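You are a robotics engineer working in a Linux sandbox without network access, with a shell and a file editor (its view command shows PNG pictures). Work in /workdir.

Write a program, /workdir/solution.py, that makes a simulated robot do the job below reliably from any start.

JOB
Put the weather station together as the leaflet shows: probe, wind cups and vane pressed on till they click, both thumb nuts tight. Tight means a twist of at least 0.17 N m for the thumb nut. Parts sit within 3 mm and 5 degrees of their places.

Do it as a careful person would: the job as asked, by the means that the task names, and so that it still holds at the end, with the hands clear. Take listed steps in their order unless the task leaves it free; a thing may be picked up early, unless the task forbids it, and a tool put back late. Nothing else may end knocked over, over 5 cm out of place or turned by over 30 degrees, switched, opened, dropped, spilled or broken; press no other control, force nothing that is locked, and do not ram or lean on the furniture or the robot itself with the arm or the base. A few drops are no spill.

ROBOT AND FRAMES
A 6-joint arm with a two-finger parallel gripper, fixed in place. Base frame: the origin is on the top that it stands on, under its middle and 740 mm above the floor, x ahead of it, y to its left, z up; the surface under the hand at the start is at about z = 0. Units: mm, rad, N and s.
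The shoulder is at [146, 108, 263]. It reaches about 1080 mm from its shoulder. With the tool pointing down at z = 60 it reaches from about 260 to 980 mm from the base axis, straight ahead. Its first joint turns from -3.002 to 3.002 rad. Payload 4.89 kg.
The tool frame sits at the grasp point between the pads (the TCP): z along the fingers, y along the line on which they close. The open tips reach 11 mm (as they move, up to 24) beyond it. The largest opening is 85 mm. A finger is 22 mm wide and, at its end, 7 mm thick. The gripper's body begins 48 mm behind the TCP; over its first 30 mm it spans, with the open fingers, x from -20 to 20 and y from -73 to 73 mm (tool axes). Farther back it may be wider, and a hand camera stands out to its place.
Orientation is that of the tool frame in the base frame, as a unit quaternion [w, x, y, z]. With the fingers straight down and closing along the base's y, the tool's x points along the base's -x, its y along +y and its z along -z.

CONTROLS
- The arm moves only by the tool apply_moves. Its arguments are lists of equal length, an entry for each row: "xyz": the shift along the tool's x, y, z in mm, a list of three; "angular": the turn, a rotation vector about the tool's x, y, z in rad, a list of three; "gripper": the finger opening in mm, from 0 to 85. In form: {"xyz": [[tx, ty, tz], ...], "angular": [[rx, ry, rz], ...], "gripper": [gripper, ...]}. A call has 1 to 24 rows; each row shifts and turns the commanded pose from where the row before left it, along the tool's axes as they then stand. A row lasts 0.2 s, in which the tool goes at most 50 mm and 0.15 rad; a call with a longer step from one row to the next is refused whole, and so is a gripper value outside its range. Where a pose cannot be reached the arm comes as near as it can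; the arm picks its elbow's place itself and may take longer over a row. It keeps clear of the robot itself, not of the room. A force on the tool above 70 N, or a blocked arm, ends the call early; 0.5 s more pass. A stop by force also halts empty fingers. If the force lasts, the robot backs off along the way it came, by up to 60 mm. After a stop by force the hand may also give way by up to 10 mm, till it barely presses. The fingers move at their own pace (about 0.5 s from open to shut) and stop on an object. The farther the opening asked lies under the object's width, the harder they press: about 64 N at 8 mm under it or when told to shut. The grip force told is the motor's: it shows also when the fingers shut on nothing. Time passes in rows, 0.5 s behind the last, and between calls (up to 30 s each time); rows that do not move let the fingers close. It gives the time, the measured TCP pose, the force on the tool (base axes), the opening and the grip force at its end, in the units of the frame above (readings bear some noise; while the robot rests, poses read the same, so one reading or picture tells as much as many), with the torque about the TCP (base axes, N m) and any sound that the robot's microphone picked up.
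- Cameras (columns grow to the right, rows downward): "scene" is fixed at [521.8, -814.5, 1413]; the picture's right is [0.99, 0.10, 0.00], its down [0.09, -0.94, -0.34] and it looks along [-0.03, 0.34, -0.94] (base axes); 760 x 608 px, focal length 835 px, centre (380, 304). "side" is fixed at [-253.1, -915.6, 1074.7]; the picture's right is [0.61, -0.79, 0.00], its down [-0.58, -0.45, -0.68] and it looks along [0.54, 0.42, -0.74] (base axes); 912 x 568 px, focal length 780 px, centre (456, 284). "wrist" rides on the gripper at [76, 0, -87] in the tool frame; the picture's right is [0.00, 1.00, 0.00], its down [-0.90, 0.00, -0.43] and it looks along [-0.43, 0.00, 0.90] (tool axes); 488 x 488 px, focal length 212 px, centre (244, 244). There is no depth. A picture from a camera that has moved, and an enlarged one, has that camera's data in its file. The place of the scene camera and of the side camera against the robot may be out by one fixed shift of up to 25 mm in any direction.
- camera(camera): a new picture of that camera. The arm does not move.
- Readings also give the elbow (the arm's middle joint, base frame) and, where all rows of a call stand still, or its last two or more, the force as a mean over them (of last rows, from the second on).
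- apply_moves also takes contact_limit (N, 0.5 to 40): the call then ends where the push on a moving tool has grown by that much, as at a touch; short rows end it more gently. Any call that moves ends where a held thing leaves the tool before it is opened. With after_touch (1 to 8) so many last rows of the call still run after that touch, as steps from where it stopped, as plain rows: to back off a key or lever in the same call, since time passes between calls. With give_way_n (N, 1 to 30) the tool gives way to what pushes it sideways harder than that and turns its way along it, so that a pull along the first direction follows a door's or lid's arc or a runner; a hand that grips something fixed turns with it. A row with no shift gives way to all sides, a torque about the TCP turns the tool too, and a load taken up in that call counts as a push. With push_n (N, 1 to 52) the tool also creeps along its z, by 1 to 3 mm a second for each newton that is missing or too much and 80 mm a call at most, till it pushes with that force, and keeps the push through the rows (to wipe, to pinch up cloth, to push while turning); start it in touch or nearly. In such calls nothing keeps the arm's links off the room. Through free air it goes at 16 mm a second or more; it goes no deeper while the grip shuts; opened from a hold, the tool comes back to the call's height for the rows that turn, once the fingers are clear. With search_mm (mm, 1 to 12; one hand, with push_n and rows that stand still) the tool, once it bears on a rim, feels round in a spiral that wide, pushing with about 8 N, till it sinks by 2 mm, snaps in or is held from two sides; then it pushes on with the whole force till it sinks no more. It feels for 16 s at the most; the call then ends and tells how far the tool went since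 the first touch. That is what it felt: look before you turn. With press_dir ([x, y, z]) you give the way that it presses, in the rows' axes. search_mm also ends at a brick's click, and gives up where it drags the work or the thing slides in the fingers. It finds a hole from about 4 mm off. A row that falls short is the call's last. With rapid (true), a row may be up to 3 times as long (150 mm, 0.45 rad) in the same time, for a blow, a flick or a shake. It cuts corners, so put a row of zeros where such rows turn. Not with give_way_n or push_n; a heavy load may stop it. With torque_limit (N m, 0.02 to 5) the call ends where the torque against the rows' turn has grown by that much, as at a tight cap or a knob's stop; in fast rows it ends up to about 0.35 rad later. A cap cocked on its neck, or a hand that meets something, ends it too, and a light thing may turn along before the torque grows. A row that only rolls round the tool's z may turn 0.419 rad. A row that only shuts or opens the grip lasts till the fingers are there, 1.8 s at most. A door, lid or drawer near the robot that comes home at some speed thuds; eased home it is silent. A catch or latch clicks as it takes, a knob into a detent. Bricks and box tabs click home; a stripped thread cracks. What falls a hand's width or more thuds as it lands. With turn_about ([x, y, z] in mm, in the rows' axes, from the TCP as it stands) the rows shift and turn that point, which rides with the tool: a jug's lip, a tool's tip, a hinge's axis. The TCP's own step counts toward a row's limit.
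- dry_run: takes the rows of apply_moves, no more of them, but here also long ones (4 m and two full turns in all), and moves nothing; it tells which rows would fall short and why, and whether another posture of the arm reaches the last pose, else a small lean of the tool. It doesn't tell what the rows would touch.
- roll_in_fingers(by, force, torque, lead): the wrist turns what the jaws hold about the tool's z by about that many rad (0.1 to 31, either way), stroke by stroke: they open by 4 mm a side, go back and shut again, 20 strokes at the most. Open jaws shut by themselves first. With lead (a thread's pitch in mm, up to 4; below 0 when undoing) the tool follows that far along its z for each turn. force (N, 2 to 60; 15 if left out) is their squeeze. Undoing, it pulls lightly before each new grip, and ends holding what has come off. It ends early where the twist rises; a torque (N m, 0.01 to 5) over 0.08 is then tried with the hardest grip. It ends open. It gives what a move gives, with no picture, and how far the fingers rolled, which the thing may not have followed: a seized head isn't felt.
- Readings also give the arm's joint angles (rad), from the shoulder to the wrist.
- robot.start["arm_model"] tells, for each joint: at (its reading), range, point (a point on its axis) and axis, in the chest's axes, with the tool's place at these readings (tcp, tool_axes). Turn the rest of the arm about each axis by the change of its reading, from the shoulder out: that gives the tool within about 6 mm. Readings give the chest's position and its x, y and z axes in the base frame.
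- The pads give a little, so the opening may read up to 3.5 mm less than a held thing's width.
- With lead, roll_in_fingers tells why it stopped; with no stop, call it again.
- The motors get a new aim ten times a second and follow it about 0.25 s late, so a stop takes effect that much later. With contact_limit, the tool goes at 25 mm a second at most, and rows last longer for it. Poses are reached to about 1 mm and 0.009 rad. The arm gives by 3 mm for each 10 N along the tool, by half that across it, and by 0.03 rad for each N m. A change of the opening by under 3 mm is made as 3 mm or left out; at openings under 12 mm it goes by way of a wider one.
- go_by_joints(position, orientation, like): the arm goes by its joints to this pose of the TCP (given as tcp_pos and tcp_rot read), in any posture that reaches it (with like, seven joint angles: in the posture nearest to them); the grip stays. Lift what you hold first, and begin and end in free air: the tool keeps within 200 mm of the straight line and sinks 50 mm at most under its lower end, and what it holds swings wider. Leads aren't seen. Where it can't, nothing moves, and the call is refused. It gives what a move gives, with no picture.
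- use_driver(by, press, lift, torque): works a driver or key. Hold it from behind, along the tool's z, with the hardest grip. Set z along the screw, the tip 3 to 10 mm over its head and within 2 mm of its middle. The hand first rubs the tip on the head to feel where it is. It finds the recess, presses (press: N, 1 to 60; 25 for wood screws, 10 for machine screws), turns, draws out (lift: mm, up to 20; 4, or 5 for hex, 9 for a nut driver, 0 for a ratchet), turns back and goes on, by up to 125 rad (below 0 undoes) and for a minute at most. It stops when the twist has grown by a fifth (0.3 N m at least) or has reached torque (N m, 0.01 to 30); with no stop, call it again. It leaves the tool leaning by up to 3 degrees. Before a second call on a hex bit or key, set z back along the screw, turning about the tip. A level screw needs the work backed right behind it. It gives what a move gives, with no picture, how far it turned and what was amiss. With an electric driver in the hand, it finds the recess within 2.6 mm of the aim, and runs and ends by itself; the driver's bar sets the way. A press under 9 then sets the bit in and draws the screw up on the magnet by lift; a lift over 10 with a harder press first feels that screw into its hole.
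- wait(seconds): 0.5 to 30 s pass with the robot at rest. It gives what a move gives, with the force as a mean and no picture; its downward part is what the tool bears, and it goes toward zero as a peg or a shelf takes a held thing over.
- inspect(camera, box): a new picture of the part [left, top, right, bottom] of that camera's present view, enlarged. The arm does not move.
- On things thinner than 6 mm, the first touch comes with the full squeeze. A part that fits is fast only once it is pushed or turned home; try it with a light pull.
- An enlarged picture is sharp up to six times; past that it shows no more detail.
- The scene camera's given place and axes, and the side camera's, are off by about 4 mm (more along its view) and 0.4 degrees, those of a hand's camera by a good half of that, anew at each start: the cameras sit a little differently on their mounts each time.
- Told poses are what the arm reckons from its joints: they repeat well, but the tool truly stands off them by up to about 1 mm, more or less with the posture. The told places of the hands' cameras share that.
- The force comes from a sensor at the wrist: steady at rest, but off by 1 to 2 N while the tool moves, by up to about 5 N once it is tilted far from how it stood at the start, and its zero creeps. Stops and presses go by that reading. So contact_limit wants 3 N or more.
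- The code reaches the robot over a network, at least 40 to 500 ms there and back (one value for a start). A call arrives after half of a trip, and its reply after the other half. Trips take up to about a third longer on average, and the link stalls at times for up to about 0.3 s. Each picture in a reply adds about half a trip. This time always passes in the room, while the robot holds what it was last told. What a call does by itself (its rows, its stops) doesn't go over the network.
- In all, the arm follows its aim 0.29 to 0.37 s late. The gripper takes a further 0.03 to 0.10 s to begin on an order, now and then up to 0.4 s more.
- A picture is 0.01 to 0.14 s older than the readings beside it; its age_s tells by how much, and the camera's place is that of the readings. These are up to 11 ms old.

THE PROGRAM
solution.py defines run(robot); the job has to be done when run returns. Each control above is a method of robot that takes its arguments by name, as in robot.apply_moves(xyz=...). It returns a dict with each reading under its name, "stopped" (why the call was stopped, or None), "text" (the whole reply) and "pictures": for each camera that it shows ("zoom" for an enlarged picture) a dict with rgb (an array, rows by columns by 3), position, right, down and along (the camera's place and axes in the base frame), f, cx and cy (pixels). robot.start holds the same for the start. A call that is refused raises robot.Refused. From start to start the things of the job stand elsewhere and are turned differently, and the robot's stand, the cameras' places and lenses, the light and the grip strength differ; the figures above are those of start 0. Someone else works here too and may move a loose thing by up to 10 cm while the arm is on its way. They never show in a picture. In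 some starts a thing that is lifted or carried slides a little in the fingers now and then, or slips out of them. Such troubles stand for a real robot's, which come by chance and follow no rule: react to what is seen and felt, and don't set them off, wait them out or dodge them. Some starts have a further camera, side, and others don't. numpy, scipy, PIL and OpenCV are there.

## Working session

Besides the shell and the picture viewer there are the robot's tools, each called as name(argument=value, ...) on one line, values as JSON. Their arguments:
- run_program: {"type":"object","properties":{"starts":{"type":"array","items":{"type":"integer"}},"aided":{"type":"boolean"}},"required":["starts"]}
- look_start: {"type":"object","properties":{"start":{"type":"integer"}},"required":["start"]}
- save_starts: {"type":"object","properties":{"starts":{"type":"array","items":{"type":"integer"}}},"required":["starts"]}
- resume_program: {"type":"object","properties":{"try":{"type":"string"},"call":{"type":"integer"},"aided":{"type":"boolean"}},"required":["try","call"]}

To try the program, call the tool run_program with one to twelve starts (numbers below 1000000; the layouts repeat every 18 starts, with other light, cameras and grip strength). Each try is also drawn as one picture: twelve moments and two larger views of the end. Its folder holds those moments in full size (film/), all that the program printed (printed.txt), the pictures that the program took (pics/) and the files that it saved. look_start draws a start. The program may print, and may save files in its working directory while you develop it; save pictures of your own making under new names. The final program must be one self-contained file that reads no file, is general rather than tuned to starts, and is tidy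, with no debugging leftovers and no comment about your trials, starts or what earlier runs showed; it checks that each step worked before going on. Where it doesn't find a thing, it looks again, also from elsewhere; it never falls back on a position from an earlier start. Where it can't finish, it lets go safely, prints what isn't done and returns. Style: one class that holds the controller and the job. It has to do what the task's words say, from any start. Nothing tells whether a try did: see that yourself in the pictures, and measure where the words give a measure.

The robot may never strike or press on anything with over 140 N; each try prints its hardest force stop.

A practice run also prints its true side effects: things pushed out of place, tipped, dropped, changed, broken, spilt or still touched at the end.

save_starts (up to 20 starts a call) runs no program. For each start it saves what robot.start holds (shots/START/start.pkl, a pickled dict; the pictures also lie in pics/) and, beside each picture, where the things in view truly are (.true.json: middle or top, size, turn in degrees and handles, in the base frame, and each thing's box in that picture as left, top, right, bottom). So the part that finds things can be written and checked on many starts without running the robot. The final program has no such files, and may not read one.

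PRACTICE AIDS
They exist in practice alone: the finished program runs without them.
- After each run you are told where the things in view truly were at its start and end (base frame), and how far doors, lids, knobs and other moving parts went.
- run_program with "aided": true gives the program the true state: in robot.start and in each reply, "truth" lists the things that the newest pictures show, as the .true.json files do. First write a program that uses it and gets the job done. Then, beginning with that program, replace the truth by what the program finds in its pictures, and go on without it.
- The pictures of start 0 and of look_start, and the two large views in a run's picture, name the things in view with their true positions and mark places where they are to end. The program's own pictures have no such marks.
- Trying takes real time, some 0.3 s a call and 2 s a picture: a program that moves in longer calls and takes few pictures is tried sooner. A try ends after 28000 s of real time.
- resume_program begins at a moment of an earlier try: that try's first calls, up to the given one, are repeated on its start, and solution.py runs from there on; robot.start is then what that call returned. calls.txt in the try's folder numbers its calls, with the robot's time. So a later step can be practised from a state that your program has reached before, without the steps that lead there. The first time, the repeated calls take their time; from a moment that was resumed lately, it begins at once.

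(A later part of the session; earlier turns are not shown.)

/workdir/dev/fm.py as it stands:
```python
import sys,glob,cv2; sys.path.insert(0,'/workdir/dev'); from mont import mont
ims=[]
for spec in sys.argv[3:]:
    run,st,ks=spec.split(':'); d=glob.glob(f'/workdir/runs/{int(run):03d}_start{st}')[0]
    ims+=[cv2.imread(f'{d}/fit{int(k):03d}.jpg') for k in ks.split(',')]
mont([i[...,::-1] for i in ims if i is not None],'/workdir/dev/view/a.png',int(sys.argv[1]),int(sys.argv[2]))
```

View /workdir/runs/055_start239/film.png

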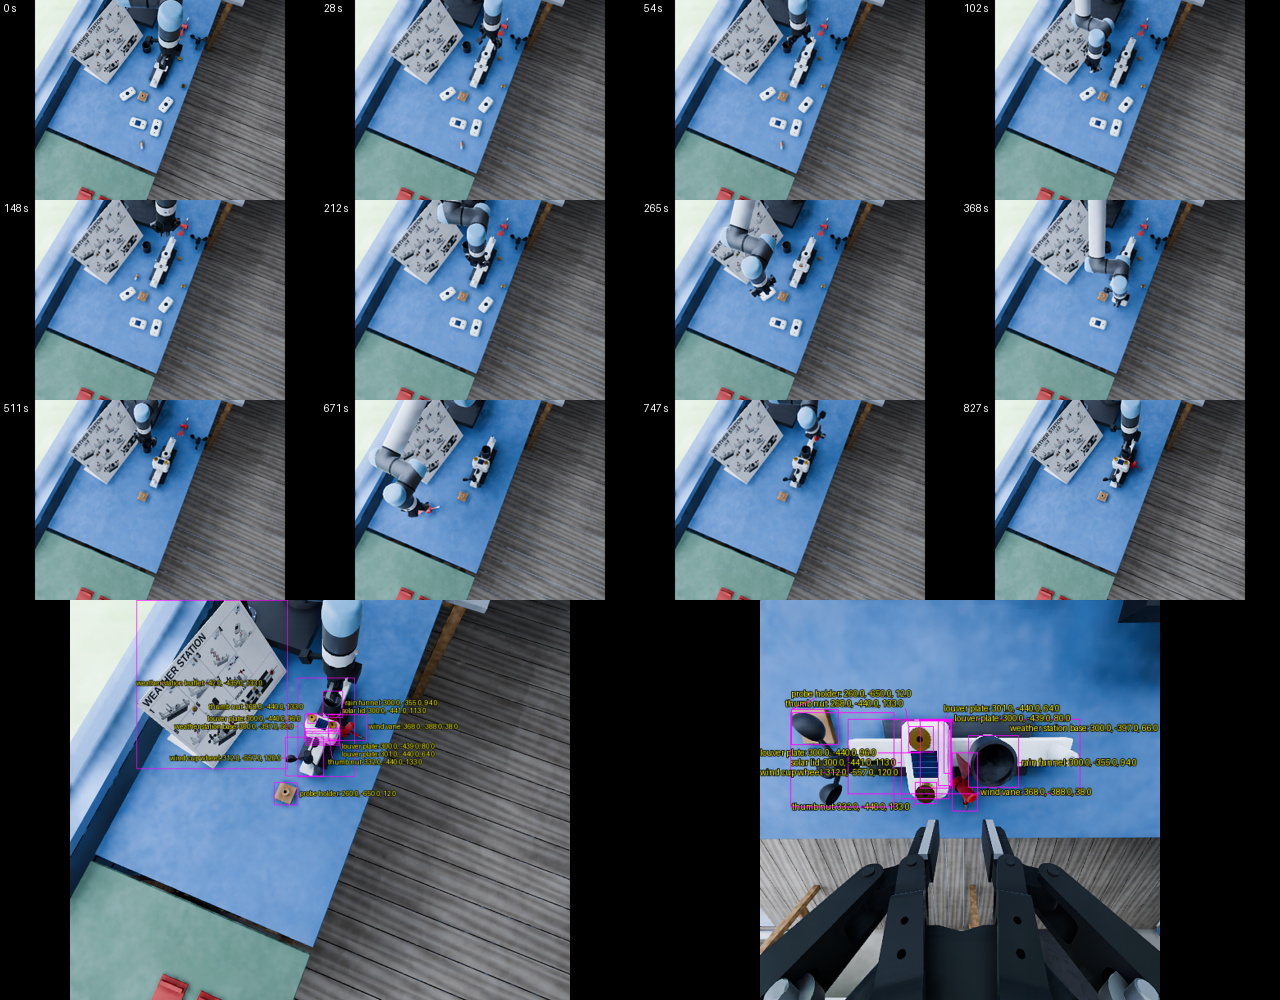

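```bash
cd /workdir; awk '/STATE s9/,0' runs/055_start239/log.txt | sed -n '62,130p' | cut -c1-190; python3 dev/fm.py 4 330 055:239:100,103,104,106,121,126,127,129
```

```text
  #482 t765.2 apply_moves {'contact_limit': 5} z[297.2, -252.6, 159.3] F[-1.6, 0.4, -0.4] T[-0.04, -0.08, -0.08] w21.2 stop=stopped in row 1: TOUCH {}
  fit129 refit 0.72 [ 0.04  0.02 -0.54] [-0.004 -0.001  0.001] 
  fit130 refit 0.59 [-0.  0. -0.] [-0. -0.  0.] 
  #486 t769.1 apply_moves {'contact_limit': 5} z[297.1, -252.8, 159.7] F[-1.0, -0.2, -0.7] T[0.03, -0.15, -0.1] w21.2 stop=stopped in row 1: TOUCH {}
  fit131 refit 0.77 [ 0.76  0.   -0.36] [-0.001 -0.002  0.   ] 
  fit132 refit 0.60 [0. 0. 0.] [-0.  0.  0.] 
  #490 t772.9 apply_moves {'contact_limit': 5} z[298.0, -251.8, 160.5] F[-1.1, 0.0, -0.3] T[-0.02, -0.18, -0.12] w21.2 stop=stopped in row 1: TOUCH {}
  fit133 refit 0.68 [ 0.53  0.04 -0.56] [-0.003 -0.03  -0.   ] 
  fit134 refit 0.44 [-0.  0. -0.] [-0. -0.  0.] 
  #494 t776.6 apply_moves {'contact_limit': 5} z[298.8, -252.4, 160.4] F[-1.5, 0.0, -0.2] T[0.02, -0.14, -0.1] w21.6 stop=stopped in row 1: TOUCH {}
  fit135 refit 0.63 [-0.06 -0.4  -0.14] [-0.001  0.001  0.003] 
  fit136 refit 0.59 [-0. -0. -0.] [ 0. -0. -0.] 
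  #498 t780.4 apply_moves {'contact_limit': 5} z[297.3, -252.4, 159.7] F[-1.0, -0.7, -0.4] T[0.07, -0.18, -0.11] w21.2 stop=stopped in row 1: TOUCH {}
  fit137 refit 0.54 [-0.22  0.02 -0.26] [-0.005 -0.016 -0.001] 
  fit138 refit 0.45 [0. 0. 0.] [-0. -0.  0.] 
  fit139 refit 0.47 [ 4.54  0.28 -1.7 ] [-0.015  0.005 -0.008] 
  fit140 refit 0.52 [ 4.9  -0.31 -0.74] [ 0.011 -0.066 -0.015] 
  fit141 refit 0.68 [ 0.34 -0.13  5.22] [-0.001 -0.173  0.009] 
  fit142 refit 0.60 [ 0.07 -0.02 -2.79] [-0.016  0.134 -0.009] 
  fit143 refit 0.67 [ 1.63 -0.06 -2.79] [-0.006 -0.007  0.003] 
  fit144 refit 0.40 [ 7.14 -0.41 -7.25] [ 0.019 -0.058  0.018] 
  fit145 refit 0.42 [ 1.8   0.34 -2.34] [-0.009  0.084 -0.013] 
  fit146 refit 0.68 [-0.06  0.04 -0.79] [-0.011 -0.041 -0.005] 
  fit147 refit 0.25 [ 5.42  0.38 -3.92] [ 0.009 -0.051 -0.025] 
  fit148 refit 0.62 [ 0.07 -0.15 -1.2 ] [-0.015  0.036 -0.024] 
  fit149 refit 0.54 [-0.32 -0.38  1.82] [ 0.007 -0.041 -0.005] 
  fit150 refit 0.25 [ 6.22 -0.4  -4.26] [ 0.021 -0.035 -0.018] 
  fit151 refit 0.58 [-0.28 -0.03 -1.99] [-0.017  0.042 -0.021] 
  fit152 refit 0.59 [-0.63 -0.2  -1.82] [-0.012 -0.125 -0.013] 
  fit153 refit 0.29 [ 3.02 -0.24 -3.11] [ 0.014 -0.04  -0.024] 
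  fit154 refit 0.61 [-0.67 -0.74 -3.  ] [-0.027 -0.016 -0.033] 
  fit155 refit 0.24 [-0.87  0.25 -0.88] [-0.007 -0.027  0.001] 
  fit156 refit 0.28 [ 2.46 -0.43 -3.36] [ 0.021 -0.051 -0.02 ] 
  #503 t787.8 apply_moves {'contact_limit': 7} z[297.7, -253.5, 151.1] F[-0.8, 0.5, -0.2] T[0.0, -0.19, -0.12] w21.2 stop=stopped in row 1: TOUCH {}
  fit157 refit 0.68 [ 0.62 -0.24 -0.13] [-0.001 -0.023  0.003] 
  fit158 refit 0.51 [-0.  0. -0.] [ 0. -0. -0.] 
  #507 t792.1 apply_moves {'contact_limit': 5} z[298.0, -250.6, 161.5] F[-1.0, -0.3, 1.2] T[-0.05, -0.17, -0.12] w21.2 stop=stopped in row 1: TOUCH {}
!set_on RuntimeError('the wind vane would not go on') tcp [ 298. -252.  164.] F [-1.1 -0.1 -0.3]
>recover wind vane #508
  fit159 measure 0.66 [-1.01 -0.74 -0.  ] [-0.     0.    -0.007] 
>put_down wind vane #512
!put_down RuntimeError('there is nowhere to put the vane down') tcp [ 300. -420.  374.] F [ 0.1 -0.1 -0.6]
!recover RuntimeError('there is nowhere to put the vane down') tcp [ 300. -420.  374.] F [ 0.1 -0.1 -0.6]
>recover wind vane #512
  fit160 measure 0.68 [-0.56 -0.17 -0.  ] [-0.     0.    -0.009] 
>put_down wind vane #516
!put_down RuntimeError('there is nowhere to put the vane down') tcp [ 311. -416.  376.] F [-0.3 -0.2 -0.5]
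!recover RuntimeError('there is nowhere to put the vane down') tcp [ 311. -416.  376.] F [-0.3 -0.2 -0.5]
>recover wind vane #516
  fit161 measure 0.55 [-0.75  0.04 -0.  ] [ 0.     0.    -0.006] 
>put_down wind vane #520
!put_down RuntimeError('there is nowhere to put the vane down') tcp [ 320. -408.  375.] F [-0.2 -0.4 -0.4]
!recover RuntimeError('there is nowhere to put the vane down') tcp [ 320. -408.  375.] F [-0.2 -0.4 -0.4]
>recover wind vane #520
  fit162 measure 0.63 [0.3  2.47 0.  ] [-0.     0.    -0.009] 
>put_down wind vane #524
!put_down RuntimeError('there is nowhere to put the vane down') tcp [ 322. -397.  375.] F [-0.2 -0.3 -0.6]
!recover RuntimeError('there is nowhere to put the vane down') tcp [ 322. -397.  375.] F [-0.2 -0.3 -0.6]
!fit RuntimeError('the wind vane could not be fitted') tcp [ 322. -397.  375.] F [-0.2 -0.3 -0.6]
  #525 t823.1 apply_moves {'contact_limit': 4} z[323.2, -396.5, 196.6] F[0.3, -0.2, -0.6] T[0.02, 0.03, -0.04] w21.2 stop=stopped in row 5: TOUCH {}
TRUTH [('probe', 1), ('vane', 39)]
```

View /workdir/dev/view/a.png

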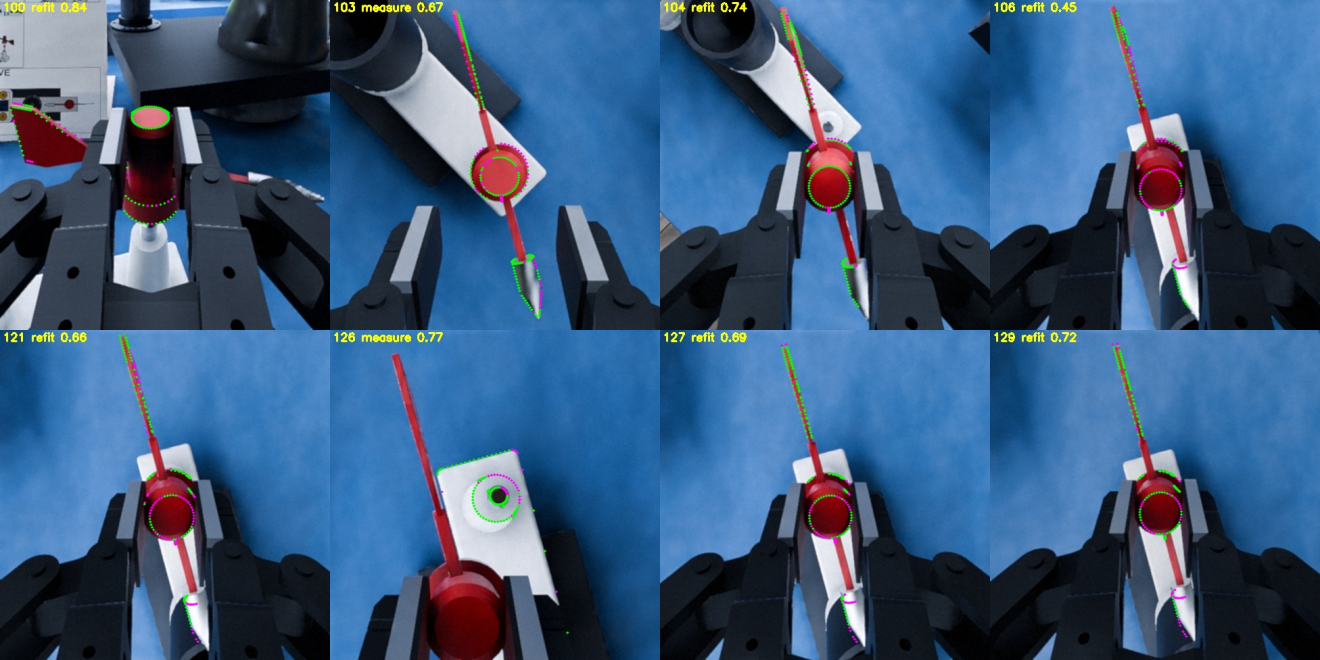

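```bash
cd /workdir; wc -l dev/src/*; cat dev/mk.sh
```

```text
  211 dev/src/10_geom.py
  159 dev/src/20_parts.py
  115 dev/src/25_arm.py
  113 dev/src/30_vision.py
  184 dev/src/40_detect.py
  121 dev/src/50_plan.py
  983 dev/src/60_ctrl.py
 1886 total
#!/bin/sh
cd /workdir; cat dev/src/*.py $* > solution.py; python3 -m py_compile solution.py
```

```bash
cd /workdir; sed -n 1,330p dev/src/60_ctrl.py
```

```text
# ---------------------------------------------------------------- the controller

APPROACH, SAFE_HEIGHT, WIDE_OPEN, WORK_RADIUS = 45, 400, 85, 780
NUT_TORQUE, THREAD_PITCH, PRESS_FORCE = .26, 1, 52
MOST_LEAN = (.05, .05, .075)
SOCKET_PLAY = np.vstack([COMPASS[::4] * .02, COMPASS[::2] * .05, COMPASS * .085, COMPASS * .12])
PIN_PLAY = np.outer(np.arange(-15, 16) * .07, Z)
FIXED, CONVINCING, CERTAIN = 1e-5, .36, .5
STATION_SHIFT, LEANING, MOST_SLANT = 42, 1.2, 1.74
SLIPPED = "it has slipped out of the fingers"


class Assembler:
    """Drives the robot through the job. A step that goes wrong raises RuntimeError and is tried anew."""

    def __init__(self, robot):
        self.robot, self.done = robot, 0
        self.troubles = (RuntimeError, ValueError, robot.Refused)
        self.clicked = self.leaflet_measured = self.sparing_leaflet = self.station_first = False
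        self.note(robot.start)
        self.opening = WIDE_OPEN
        self.lenses = {name: make_view(robot.start["pictures"][name]) for name in ("wrist", "scene")}
        self.mount = inverse(self.tool) @ self.lenses["wrist"].told
        self.fixes = {name: np.eye(4) for name in self.lenses}
        self.station = self.leaflet = self.leaflet_home = self.held = self.overview = self.fallen = None
        self.station_shift = np.zeros(3)
        self.things, self.fitted, self.bearings, self.mishaps, self.leads = [], [], [], [], []

    # ------------------------------------------------------------ moving

    def note(self, reply):
        self.tool = pose(reply["tcp_pos"], Rotation.from_quat(np.roll(reply["tcp_rot"], -1)).as_rotvec())
        self.joints = np.delete(reply["joint angles"], 2)
        self.width, self.force = reply["gripper_width"], np.array(reply["ft_force"])
        self.clicked |= any(sound in str(reply.get("heard")) for sound in ("snap", "click"))
        return reply

    def send(self, *poses, **options):
        """Moves the tool along straight lines through these poses; tells whether a touch ended the move."""
        path = [self.tool]
        for goal in poses:
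            start = path[-1]
            count = int(max(apart(start, goal) / 45, norm(turn_of(inverse(start) @ goal)) / .14)) + 1
            path += [between(start, goal, (k + 1) / count) for k in range(count)]
        rows = [inverse(a) @ b for a, b in zip(path, path[1:])]
        for first in range(0, len(rows), 24):
            batch = rows[first:first + 24]
            reply = self.note(self.robot.apply_moves(
                xyz=[row[:3, 3].round(3).tolist() for row in batch],
                angular=[turn_of(row).round(5).tolist() for row in batch],
                gripper=[float(self.opening)] * len(batch), **options))
            if reply["stopped"]:
                if "contact_limit" in options and "as much as was asked" in reply["stopped"]:
                    return True
                if "left the tool" in reply["stopped"]:
                    raise RuntimeError(SLIPPED)
                self.mishaps.append(path[-1])
                raise RuntimeError("the arm was stopped on its way")
        return False

    def settle(self, goal, tolerance=.35):
        """Corrects the tool's pose until it reads as the goal."""
        for _ in range(5):
            miss = self.tool[:3, 3] - goal[:3, 3]
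            if norm(miss * (1, 1, .4)) < tolerance and norm(turn_of(inverse(goal) @ self.tool)) < .008:
                return
            self.send(goal, goal)

    def set_fingers(self, opening):
        if opening != self.opening:
            self.opening = opening
            self.send(*[self.tool] * 4)

    def held_thing(self):
        return thing_at(self.held.kind, self.tool @ self.held.frame)

    def table(self):
        """The height of the table top as the arm reckons it."""
        return self.station.frame[2, 3] if self.station else 0

    def built(self):
        """The station with what is fitted to it."""
        if not self.station:
            return []
        return [self.station] + [thing_at(each.kind, self.station.frame @ each.frame) for each in self.fitted]

    def railing(self):
        return placed(self.leaflet.frame, RAILING) if self.leaflet else []

    def obstacles(self, without=None):
        solids = STAND + self.railing() + shape_of(*self.built(), *(each for each in self.things if each is not without))
        return solids + (grown(shape_of(self.leaflet), 3) if self.leaflet else [])

    def room(self, path, opening, solids, load=None, margins=None):
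        """The narrowest gap that the hand, its load and the arm leave at these joint angles."""
        if any(joints is None for joints in path):
            return -99.
        hand = hand_balls(round(opening))
        if load:
            hand = np.vstack([hand, dots(load) + (0, 0, 0, 1)])
        spheres = np.vstack([np.vstack([moved(links(joints)[-1], hand) + (0, 0, 0, margin),
                                        arm_balls(joints) + (0, 0, 0, margin / 2)])
                             for joints, margin in zip(path, margins or [0] * len(path))])
        heights = spheres[:, 2] - spheres[:, 3] - self.table()
        return min(clearance(spheres, solids), heights[(spheres[:, 3] > 7) | (heights < 0)].min())

    def route(self, goal):
        """Joint angles along a free way to the goal, as low as may be, or None."""
        end, solids, opening = joints_for(goal), self.obstacles(), self.width
        if self.room([end], opening, solids, self.held) < 1:
            return None
        least = min(1, self.room([self.joints], opening, solids, self.held) - 2)
        for berth, stops in product((18, 5), detours(self.tool, goal, self.held)):
            if any(joints is None for joints in stops):
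                continue
            path = sweep([self.joints, *stops, end])
            tools = [links(joints)[-1] for joints in path]
            margins = [berth * min(1, apart(tool, tools[0]) / 90, apart(tool, goal) / 90) for tool in tools]
            if self.room(path, opening, solids, self.held, margins) > least:
                return path
        return None

    def travel(self, goal):
        """Goes to the goal through free air; tells whether there was a way."""
        path = self.route(goal)
        if path is None:
            return False
        model_error = self.tool[:3, 3] - links(self.joints)[-1][:3, 3]
        tools = [pose(model_error * (1 - k / len(path))) @ links(joints)[-1] for k, joints in enumerate(path)]
        if self.leaflet and shoulder_gap([joints[0] for joints in path], shape_of(self.leaflet)) < 0:
            if self.sparing_leaflet:
                return False
            self.leaflet_measured = False
        self.send(*tools[1:], goal)
        if apart(self.tool, goal) > 12:
            self.mishaps.append(goal)
            raise RuntimeError("the arm did not get where it was sent")
        return True

    def wariness(self, tool):
        """A cost for tool poses like those in which something has gone wrong."""
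        return sum(2 for bad in self.mishaps if apart(tool, bad) < 70 and norm(turn_of(inverse(bad) @ tool)) < .3)

    def travel_to_any(self, choices, suits=lambda goal: True):
        """Goes to the cheapest of these (pose, cost) choices that suits and can be reached."""
        ranked = [(cost + np.abs(joints - self.joints)[[0, 3, 4, 5]].sum() / 3 + strain(joints) + self.wariness(goal), k, goal)
                  for k, (goal, cost) in enumerate(choices) if (joints := joints_for(goal)) is not None]
        return any(map(self.travel, islice((goal for cost, _, goal in sorted(ranked) if cost < 99 and suits(goal)), 30)))

    # ------------------------------------------------------------ looking

    def look(self, camera="wrist", points=None):
        """A new picture, enlarged round these points if any are given, with the robot marked in it."""
        if points is None:
            picture = self.robot.camera(camera=camera)["pictures"][camera]
        else:
            lens = self.lenses[camera]
            pixels = project(lens, points, self.tool @ self.mount @ self.fixes[camera])
            limit = np.array(lens.rgb.shape[1::-1])
            size = int(np.clip(np.ptp(pixels, axis=0).max() + 14, limit.max() / 6 + 1, limit.min()))
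            corner = np.clip((pixels.min(0) + pixels.max(0) - size) / 2, 0, limit - size).astype(int)
            picture = self.robot.inspect(camera=camera, box=np.r_[corner, corner + size].tolist())["pictures"]["zoom"]
        view = make_view(picture, self.fixes[camera])
        view.hiders = placed(self.tool, hand_shape(self.width))
        if camera == "wrist":
            blank_out(view, np.zeros((0, 4)), view.hiders)
        else:
            body = np.vstack([arm_balls(self.joints), moved(self.tool, hand_balls(WIDE_OPEN))])
            blank_out(view, body + (0, 0, 0, 14 if self.station else 26), STAND)
        return view

    def view_from(self, choices, suits=lambda tool: True):
        """Goes to one of these (pose, cost) choices at which the fingers are free to open and to shut."""
        solids, hand = self.obstacles(), np.vstack([hand_balls(opening) for opening in (0, 40, WIDE_OPEN)])
        return self.travel_to_any(choices, lambda tool: suits(tool) and clearance(moved(tool, hand), solids) > 8)

    def look_down_at(self, point, distance, past=()):
        """Takes the hand camera to where it sees a point past the stand, the leaflet and these things, if it can."""
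        hiders = STAND + shape_of(*past, *([self.leaflet] if self.leaflet else []))

        def unhidden(tool):
            return clearance(balls(point, carry(tool, CAMERA[:3, 3]), (3, 30), 80), hiders) > 0

        return self.view_from(viewpoints(point, distance), unhidden)

    def look_closely(self, thing):
        return self.look("wrist", carry(thing.frame, PARTS[thing.kind].points))

    def measure(self, thing, views, slack, turning=True):
        """Refines where a thing stands, known to `slack` mm; tells whether the views show it there."""
        others = [each for each in self.built() + self.things if apart(each.frame, thing.frame) > .01]
        others = shape_of(*others, *([self.held_thing()] if self.held else []))
        model, pivot, start = PARTS[thing.kind], pose(middle_of(thing)), thing.frame
        spread = (slack, slack, FIXED, FIXED, FIXED)
        if thing.kind == "vane" and lean_of(start) > 1:
            spread = (slack, slack, .15, .04, .04)
        elif askew(start):
            pivot, spread = pose(start[:3, 3]), slack * np.array([.5, .5, FIXED, .025, .025])

        def posed(values):
            frame = nudged(start, pivot, values)
            return grounded(model, frame, lowest(model, start)) if askew(start) else frame

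        values, thing.score = fit_edges([altered(view, hiders=view.hiders + others) for view in views], model.shape,
                                        lambda v, seen: (posed(v), seen.frame),
                                        (*spread, slack / model.radius if turning else FIXED), slack)
        if thing.score > CONVINCING:
            thing.frame = posed(values)
        return thing.score > CONVINCING

    def measure_among(self, thing, views, starts, slack):
        """Measures a thing from each of these (pose, handicap) starts and keeps the best; tells whether that convinces."""
        results = []
        for start, handicap in starts:
            thing.frame = start
            self.measure(thing, views, slack)
            results.append((thing.score - handicap, thing.score, thing.frame))
        _, thing.score, thing.frame = max(results, key=lambda result: result[0])
        return thing.score > CONVINCING

    def measure_fallen(self, thing):
        """Finds out from two sides how a thing has landed; tells whether that is certain."""
        views, floor = [self.look_closely(thing)], foot_of(thing)[2]
        if self.view_from(each for each in viewpoints(middle_of(thing), 210) if lean_of(each[0]) < PI - .45):
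            views.append(self.look_closely(thing))
        for slack in (5, 2):
            self.measure_among(thing, views, landings(thing, floor), slack)
        return thing.score > CERTAIN

    def update_things(self, view, centre, radius):
        """Replaces what is known of the loose things round a point by what this view shows."""
        blank_out(view, np.zeros((0, 4)), shape_of(*self.built()) + (shape_of(self.leaflet)[:1] if self.leaflet else []))
        kinds = sorted({"holder", *(step.kind for step in STEPS[self.done:])})
        found = [thing for thing in detect(view, kinds, centre, radius, fallen=self.fallen, floor=self.table())
                 if clearance(dots(thing), self.railing()) > 0]
        bare = colour_maps(view)["table"] > 0

        def superseded(old):
            covered = outline(view, old)
            return (covered.any() and bare[covered].mean() > .6) or any(
                (covered & outline(view, new)).sum() > .25 * covered.sum() > 0 for new in found)

        self.things = [old for old in self.things if old.kind in kinds and not superseded(old)] + found
        return found

    def survey(self):
        """Puts a scene picture together from two with the arm in different places."""
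        if self.tool[2, 3] < 150:
            self.travel_to_any((raised(self.tool, height), -height / 100) for height in (100, 200))
        view = self.look("scene")
        if not self.bearings:
            sighted = detect(view, ["station", "plate", "vane", "funnel", "wheel"], SHOULDER * (1, 1, 0), 1050)
            self.bearings = [np.arctan2(*(middle_of(each) - SHOULDER)[1::-1]) for each in sighted if each.score > .55]
            self.bearings = self.bearings or [self.joints[0] + .3]
        asides = []
        for bearing in np.linspace(min(self.bearings), max(self.bearings), 7):
            goal = spin(Z, bearing) @ pose((440, 0, SAFE_HEIGHT)) @ DOWN
            goal[:2, 3] += SHOULDER[:2]
            trial = altered(view, shown=np.ones_like(view.shown))
            blank_out(trial, arm_balls(joints_for(goal)) + (0, 0, 0, 30), [])
            asides.append((goal, 400 * np.mean((trial.shown + view.shown) == 0)))
        self.travel_to_any(asides)
        second = self.look("scene")
        view.rgb = np.where(second.shown[..., None] > 0, second.rgb, view.rgb)
        view.shown, view.hiders = np.maximum(view.shown, second.shown), []
        view.bare = colour_maps(view)["table"] > 0
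        self.overview = view
        return view

    def find_station(self):
        """Finds the station in the scene camera, then measures it with the hand camera."""
        self.station = None
        for _ in range(3):
            view = self.survey()
            for rough in detect(view, ["station"], SHOULDER * (1, 1, 0), 1050)[:2]:
                self.leaflet = self.leaflet or self.find_leaflet(view, rough)
                if self.look_down_at(middle_of(rough), 400):
                    close = self.look()
                    for station in detect(close, ["station"], middle_of(rough), 130)[:1]:
                        if self.measure(station, [close], 5):
                            self.station = station
                            return rough
        raise RuntimeError("the station is not to be seen")

    @staticmethod
    def find_leaflet(view, station):
        view = altered(view, shown=view.shown.copy())
        blank_out(view, np.zeros((0, 4)), shape_of(station))

        def faces_station(frame):
            away = (frame[:3, 3] - middle_of(station))[:2]
            return norm(away) > 140 and unit(away) @ frame[:2, 1] > .7

        best = None
        for leaflet in detect(view, ["leaflet"], middle_of(station), 540, faces_station):
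            start = leaflet.frame
            values, share = fit_edges([view], PARTS["leaflet"].shape, lambda v, seen: (nudged(start, start, v), seen.frame),
                                      (15, 15, 1, 1e-3, 1e-3, .1), 16)
            if not best or leaflet.score + share > best.score:
                best = thing_at("leaflet", nudged(start, start, values) if share > .3 else start, leaflet.score + share)
        return best

    def check_leaflet(self):
        """Measures the leaflet with the hand camera, since the arm passes closely over it; tells whether it could."""
        known, seen, self.leaflet_measured = self.leaflet, None, True
        if known and self.look_down_at(carry(known.frame, (0, -70, 190)), 400):
            view = self.look()
            found = detect(view, ["leaflet"], middle_of(known), 150, lambda frame: frame[:3, 0] @ known.frame[:3, 0] > .8)
            seen = next((each for each in found + [known] if self.measure(each, [view], 12)), None)
        self.leaflet, self.leaflet_measured = seen or known, True
        return seen is not None

    def slide_leaflet(self, goal):
        """Takes the leaflet by its upper edge and slides it to a place."""
        if self.leaflet_home is None:
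            self.leaflet_home = self.leaflet.frame[:3, 3]
        edge = self.leaflet.frame @ BOARD @ pose((0, 156, -1.5))
        self.slide(self.leaflet, [edge @ pose(X * along, X * PI / 2) @ spin(Y, lean) @ spin(Z, turn)
                                  for along, lean, turn in product((0, 60), (0, .4, -.4), (0, PI))],
                   44, (goal - self.leaflet.frame[:3, 3]) * (1, 1, 0))
        if not self.check_leaflet() or norm((goal - self.leaflet.frame[:3, 3])[:2]) > 15:
            raise RuntimeError("the leaflet did not go where it was slid")

    def clear_shoulder(self):
        """Slides the leaflet aside, for the time being, if it stands where the shoulder's housing would sweep it off."""
        def gap(shift):
            return shoulder_gap(np.arange(-2, 1.2, .04), placed(pose(shift), shape_of(self.leaflet)))
```

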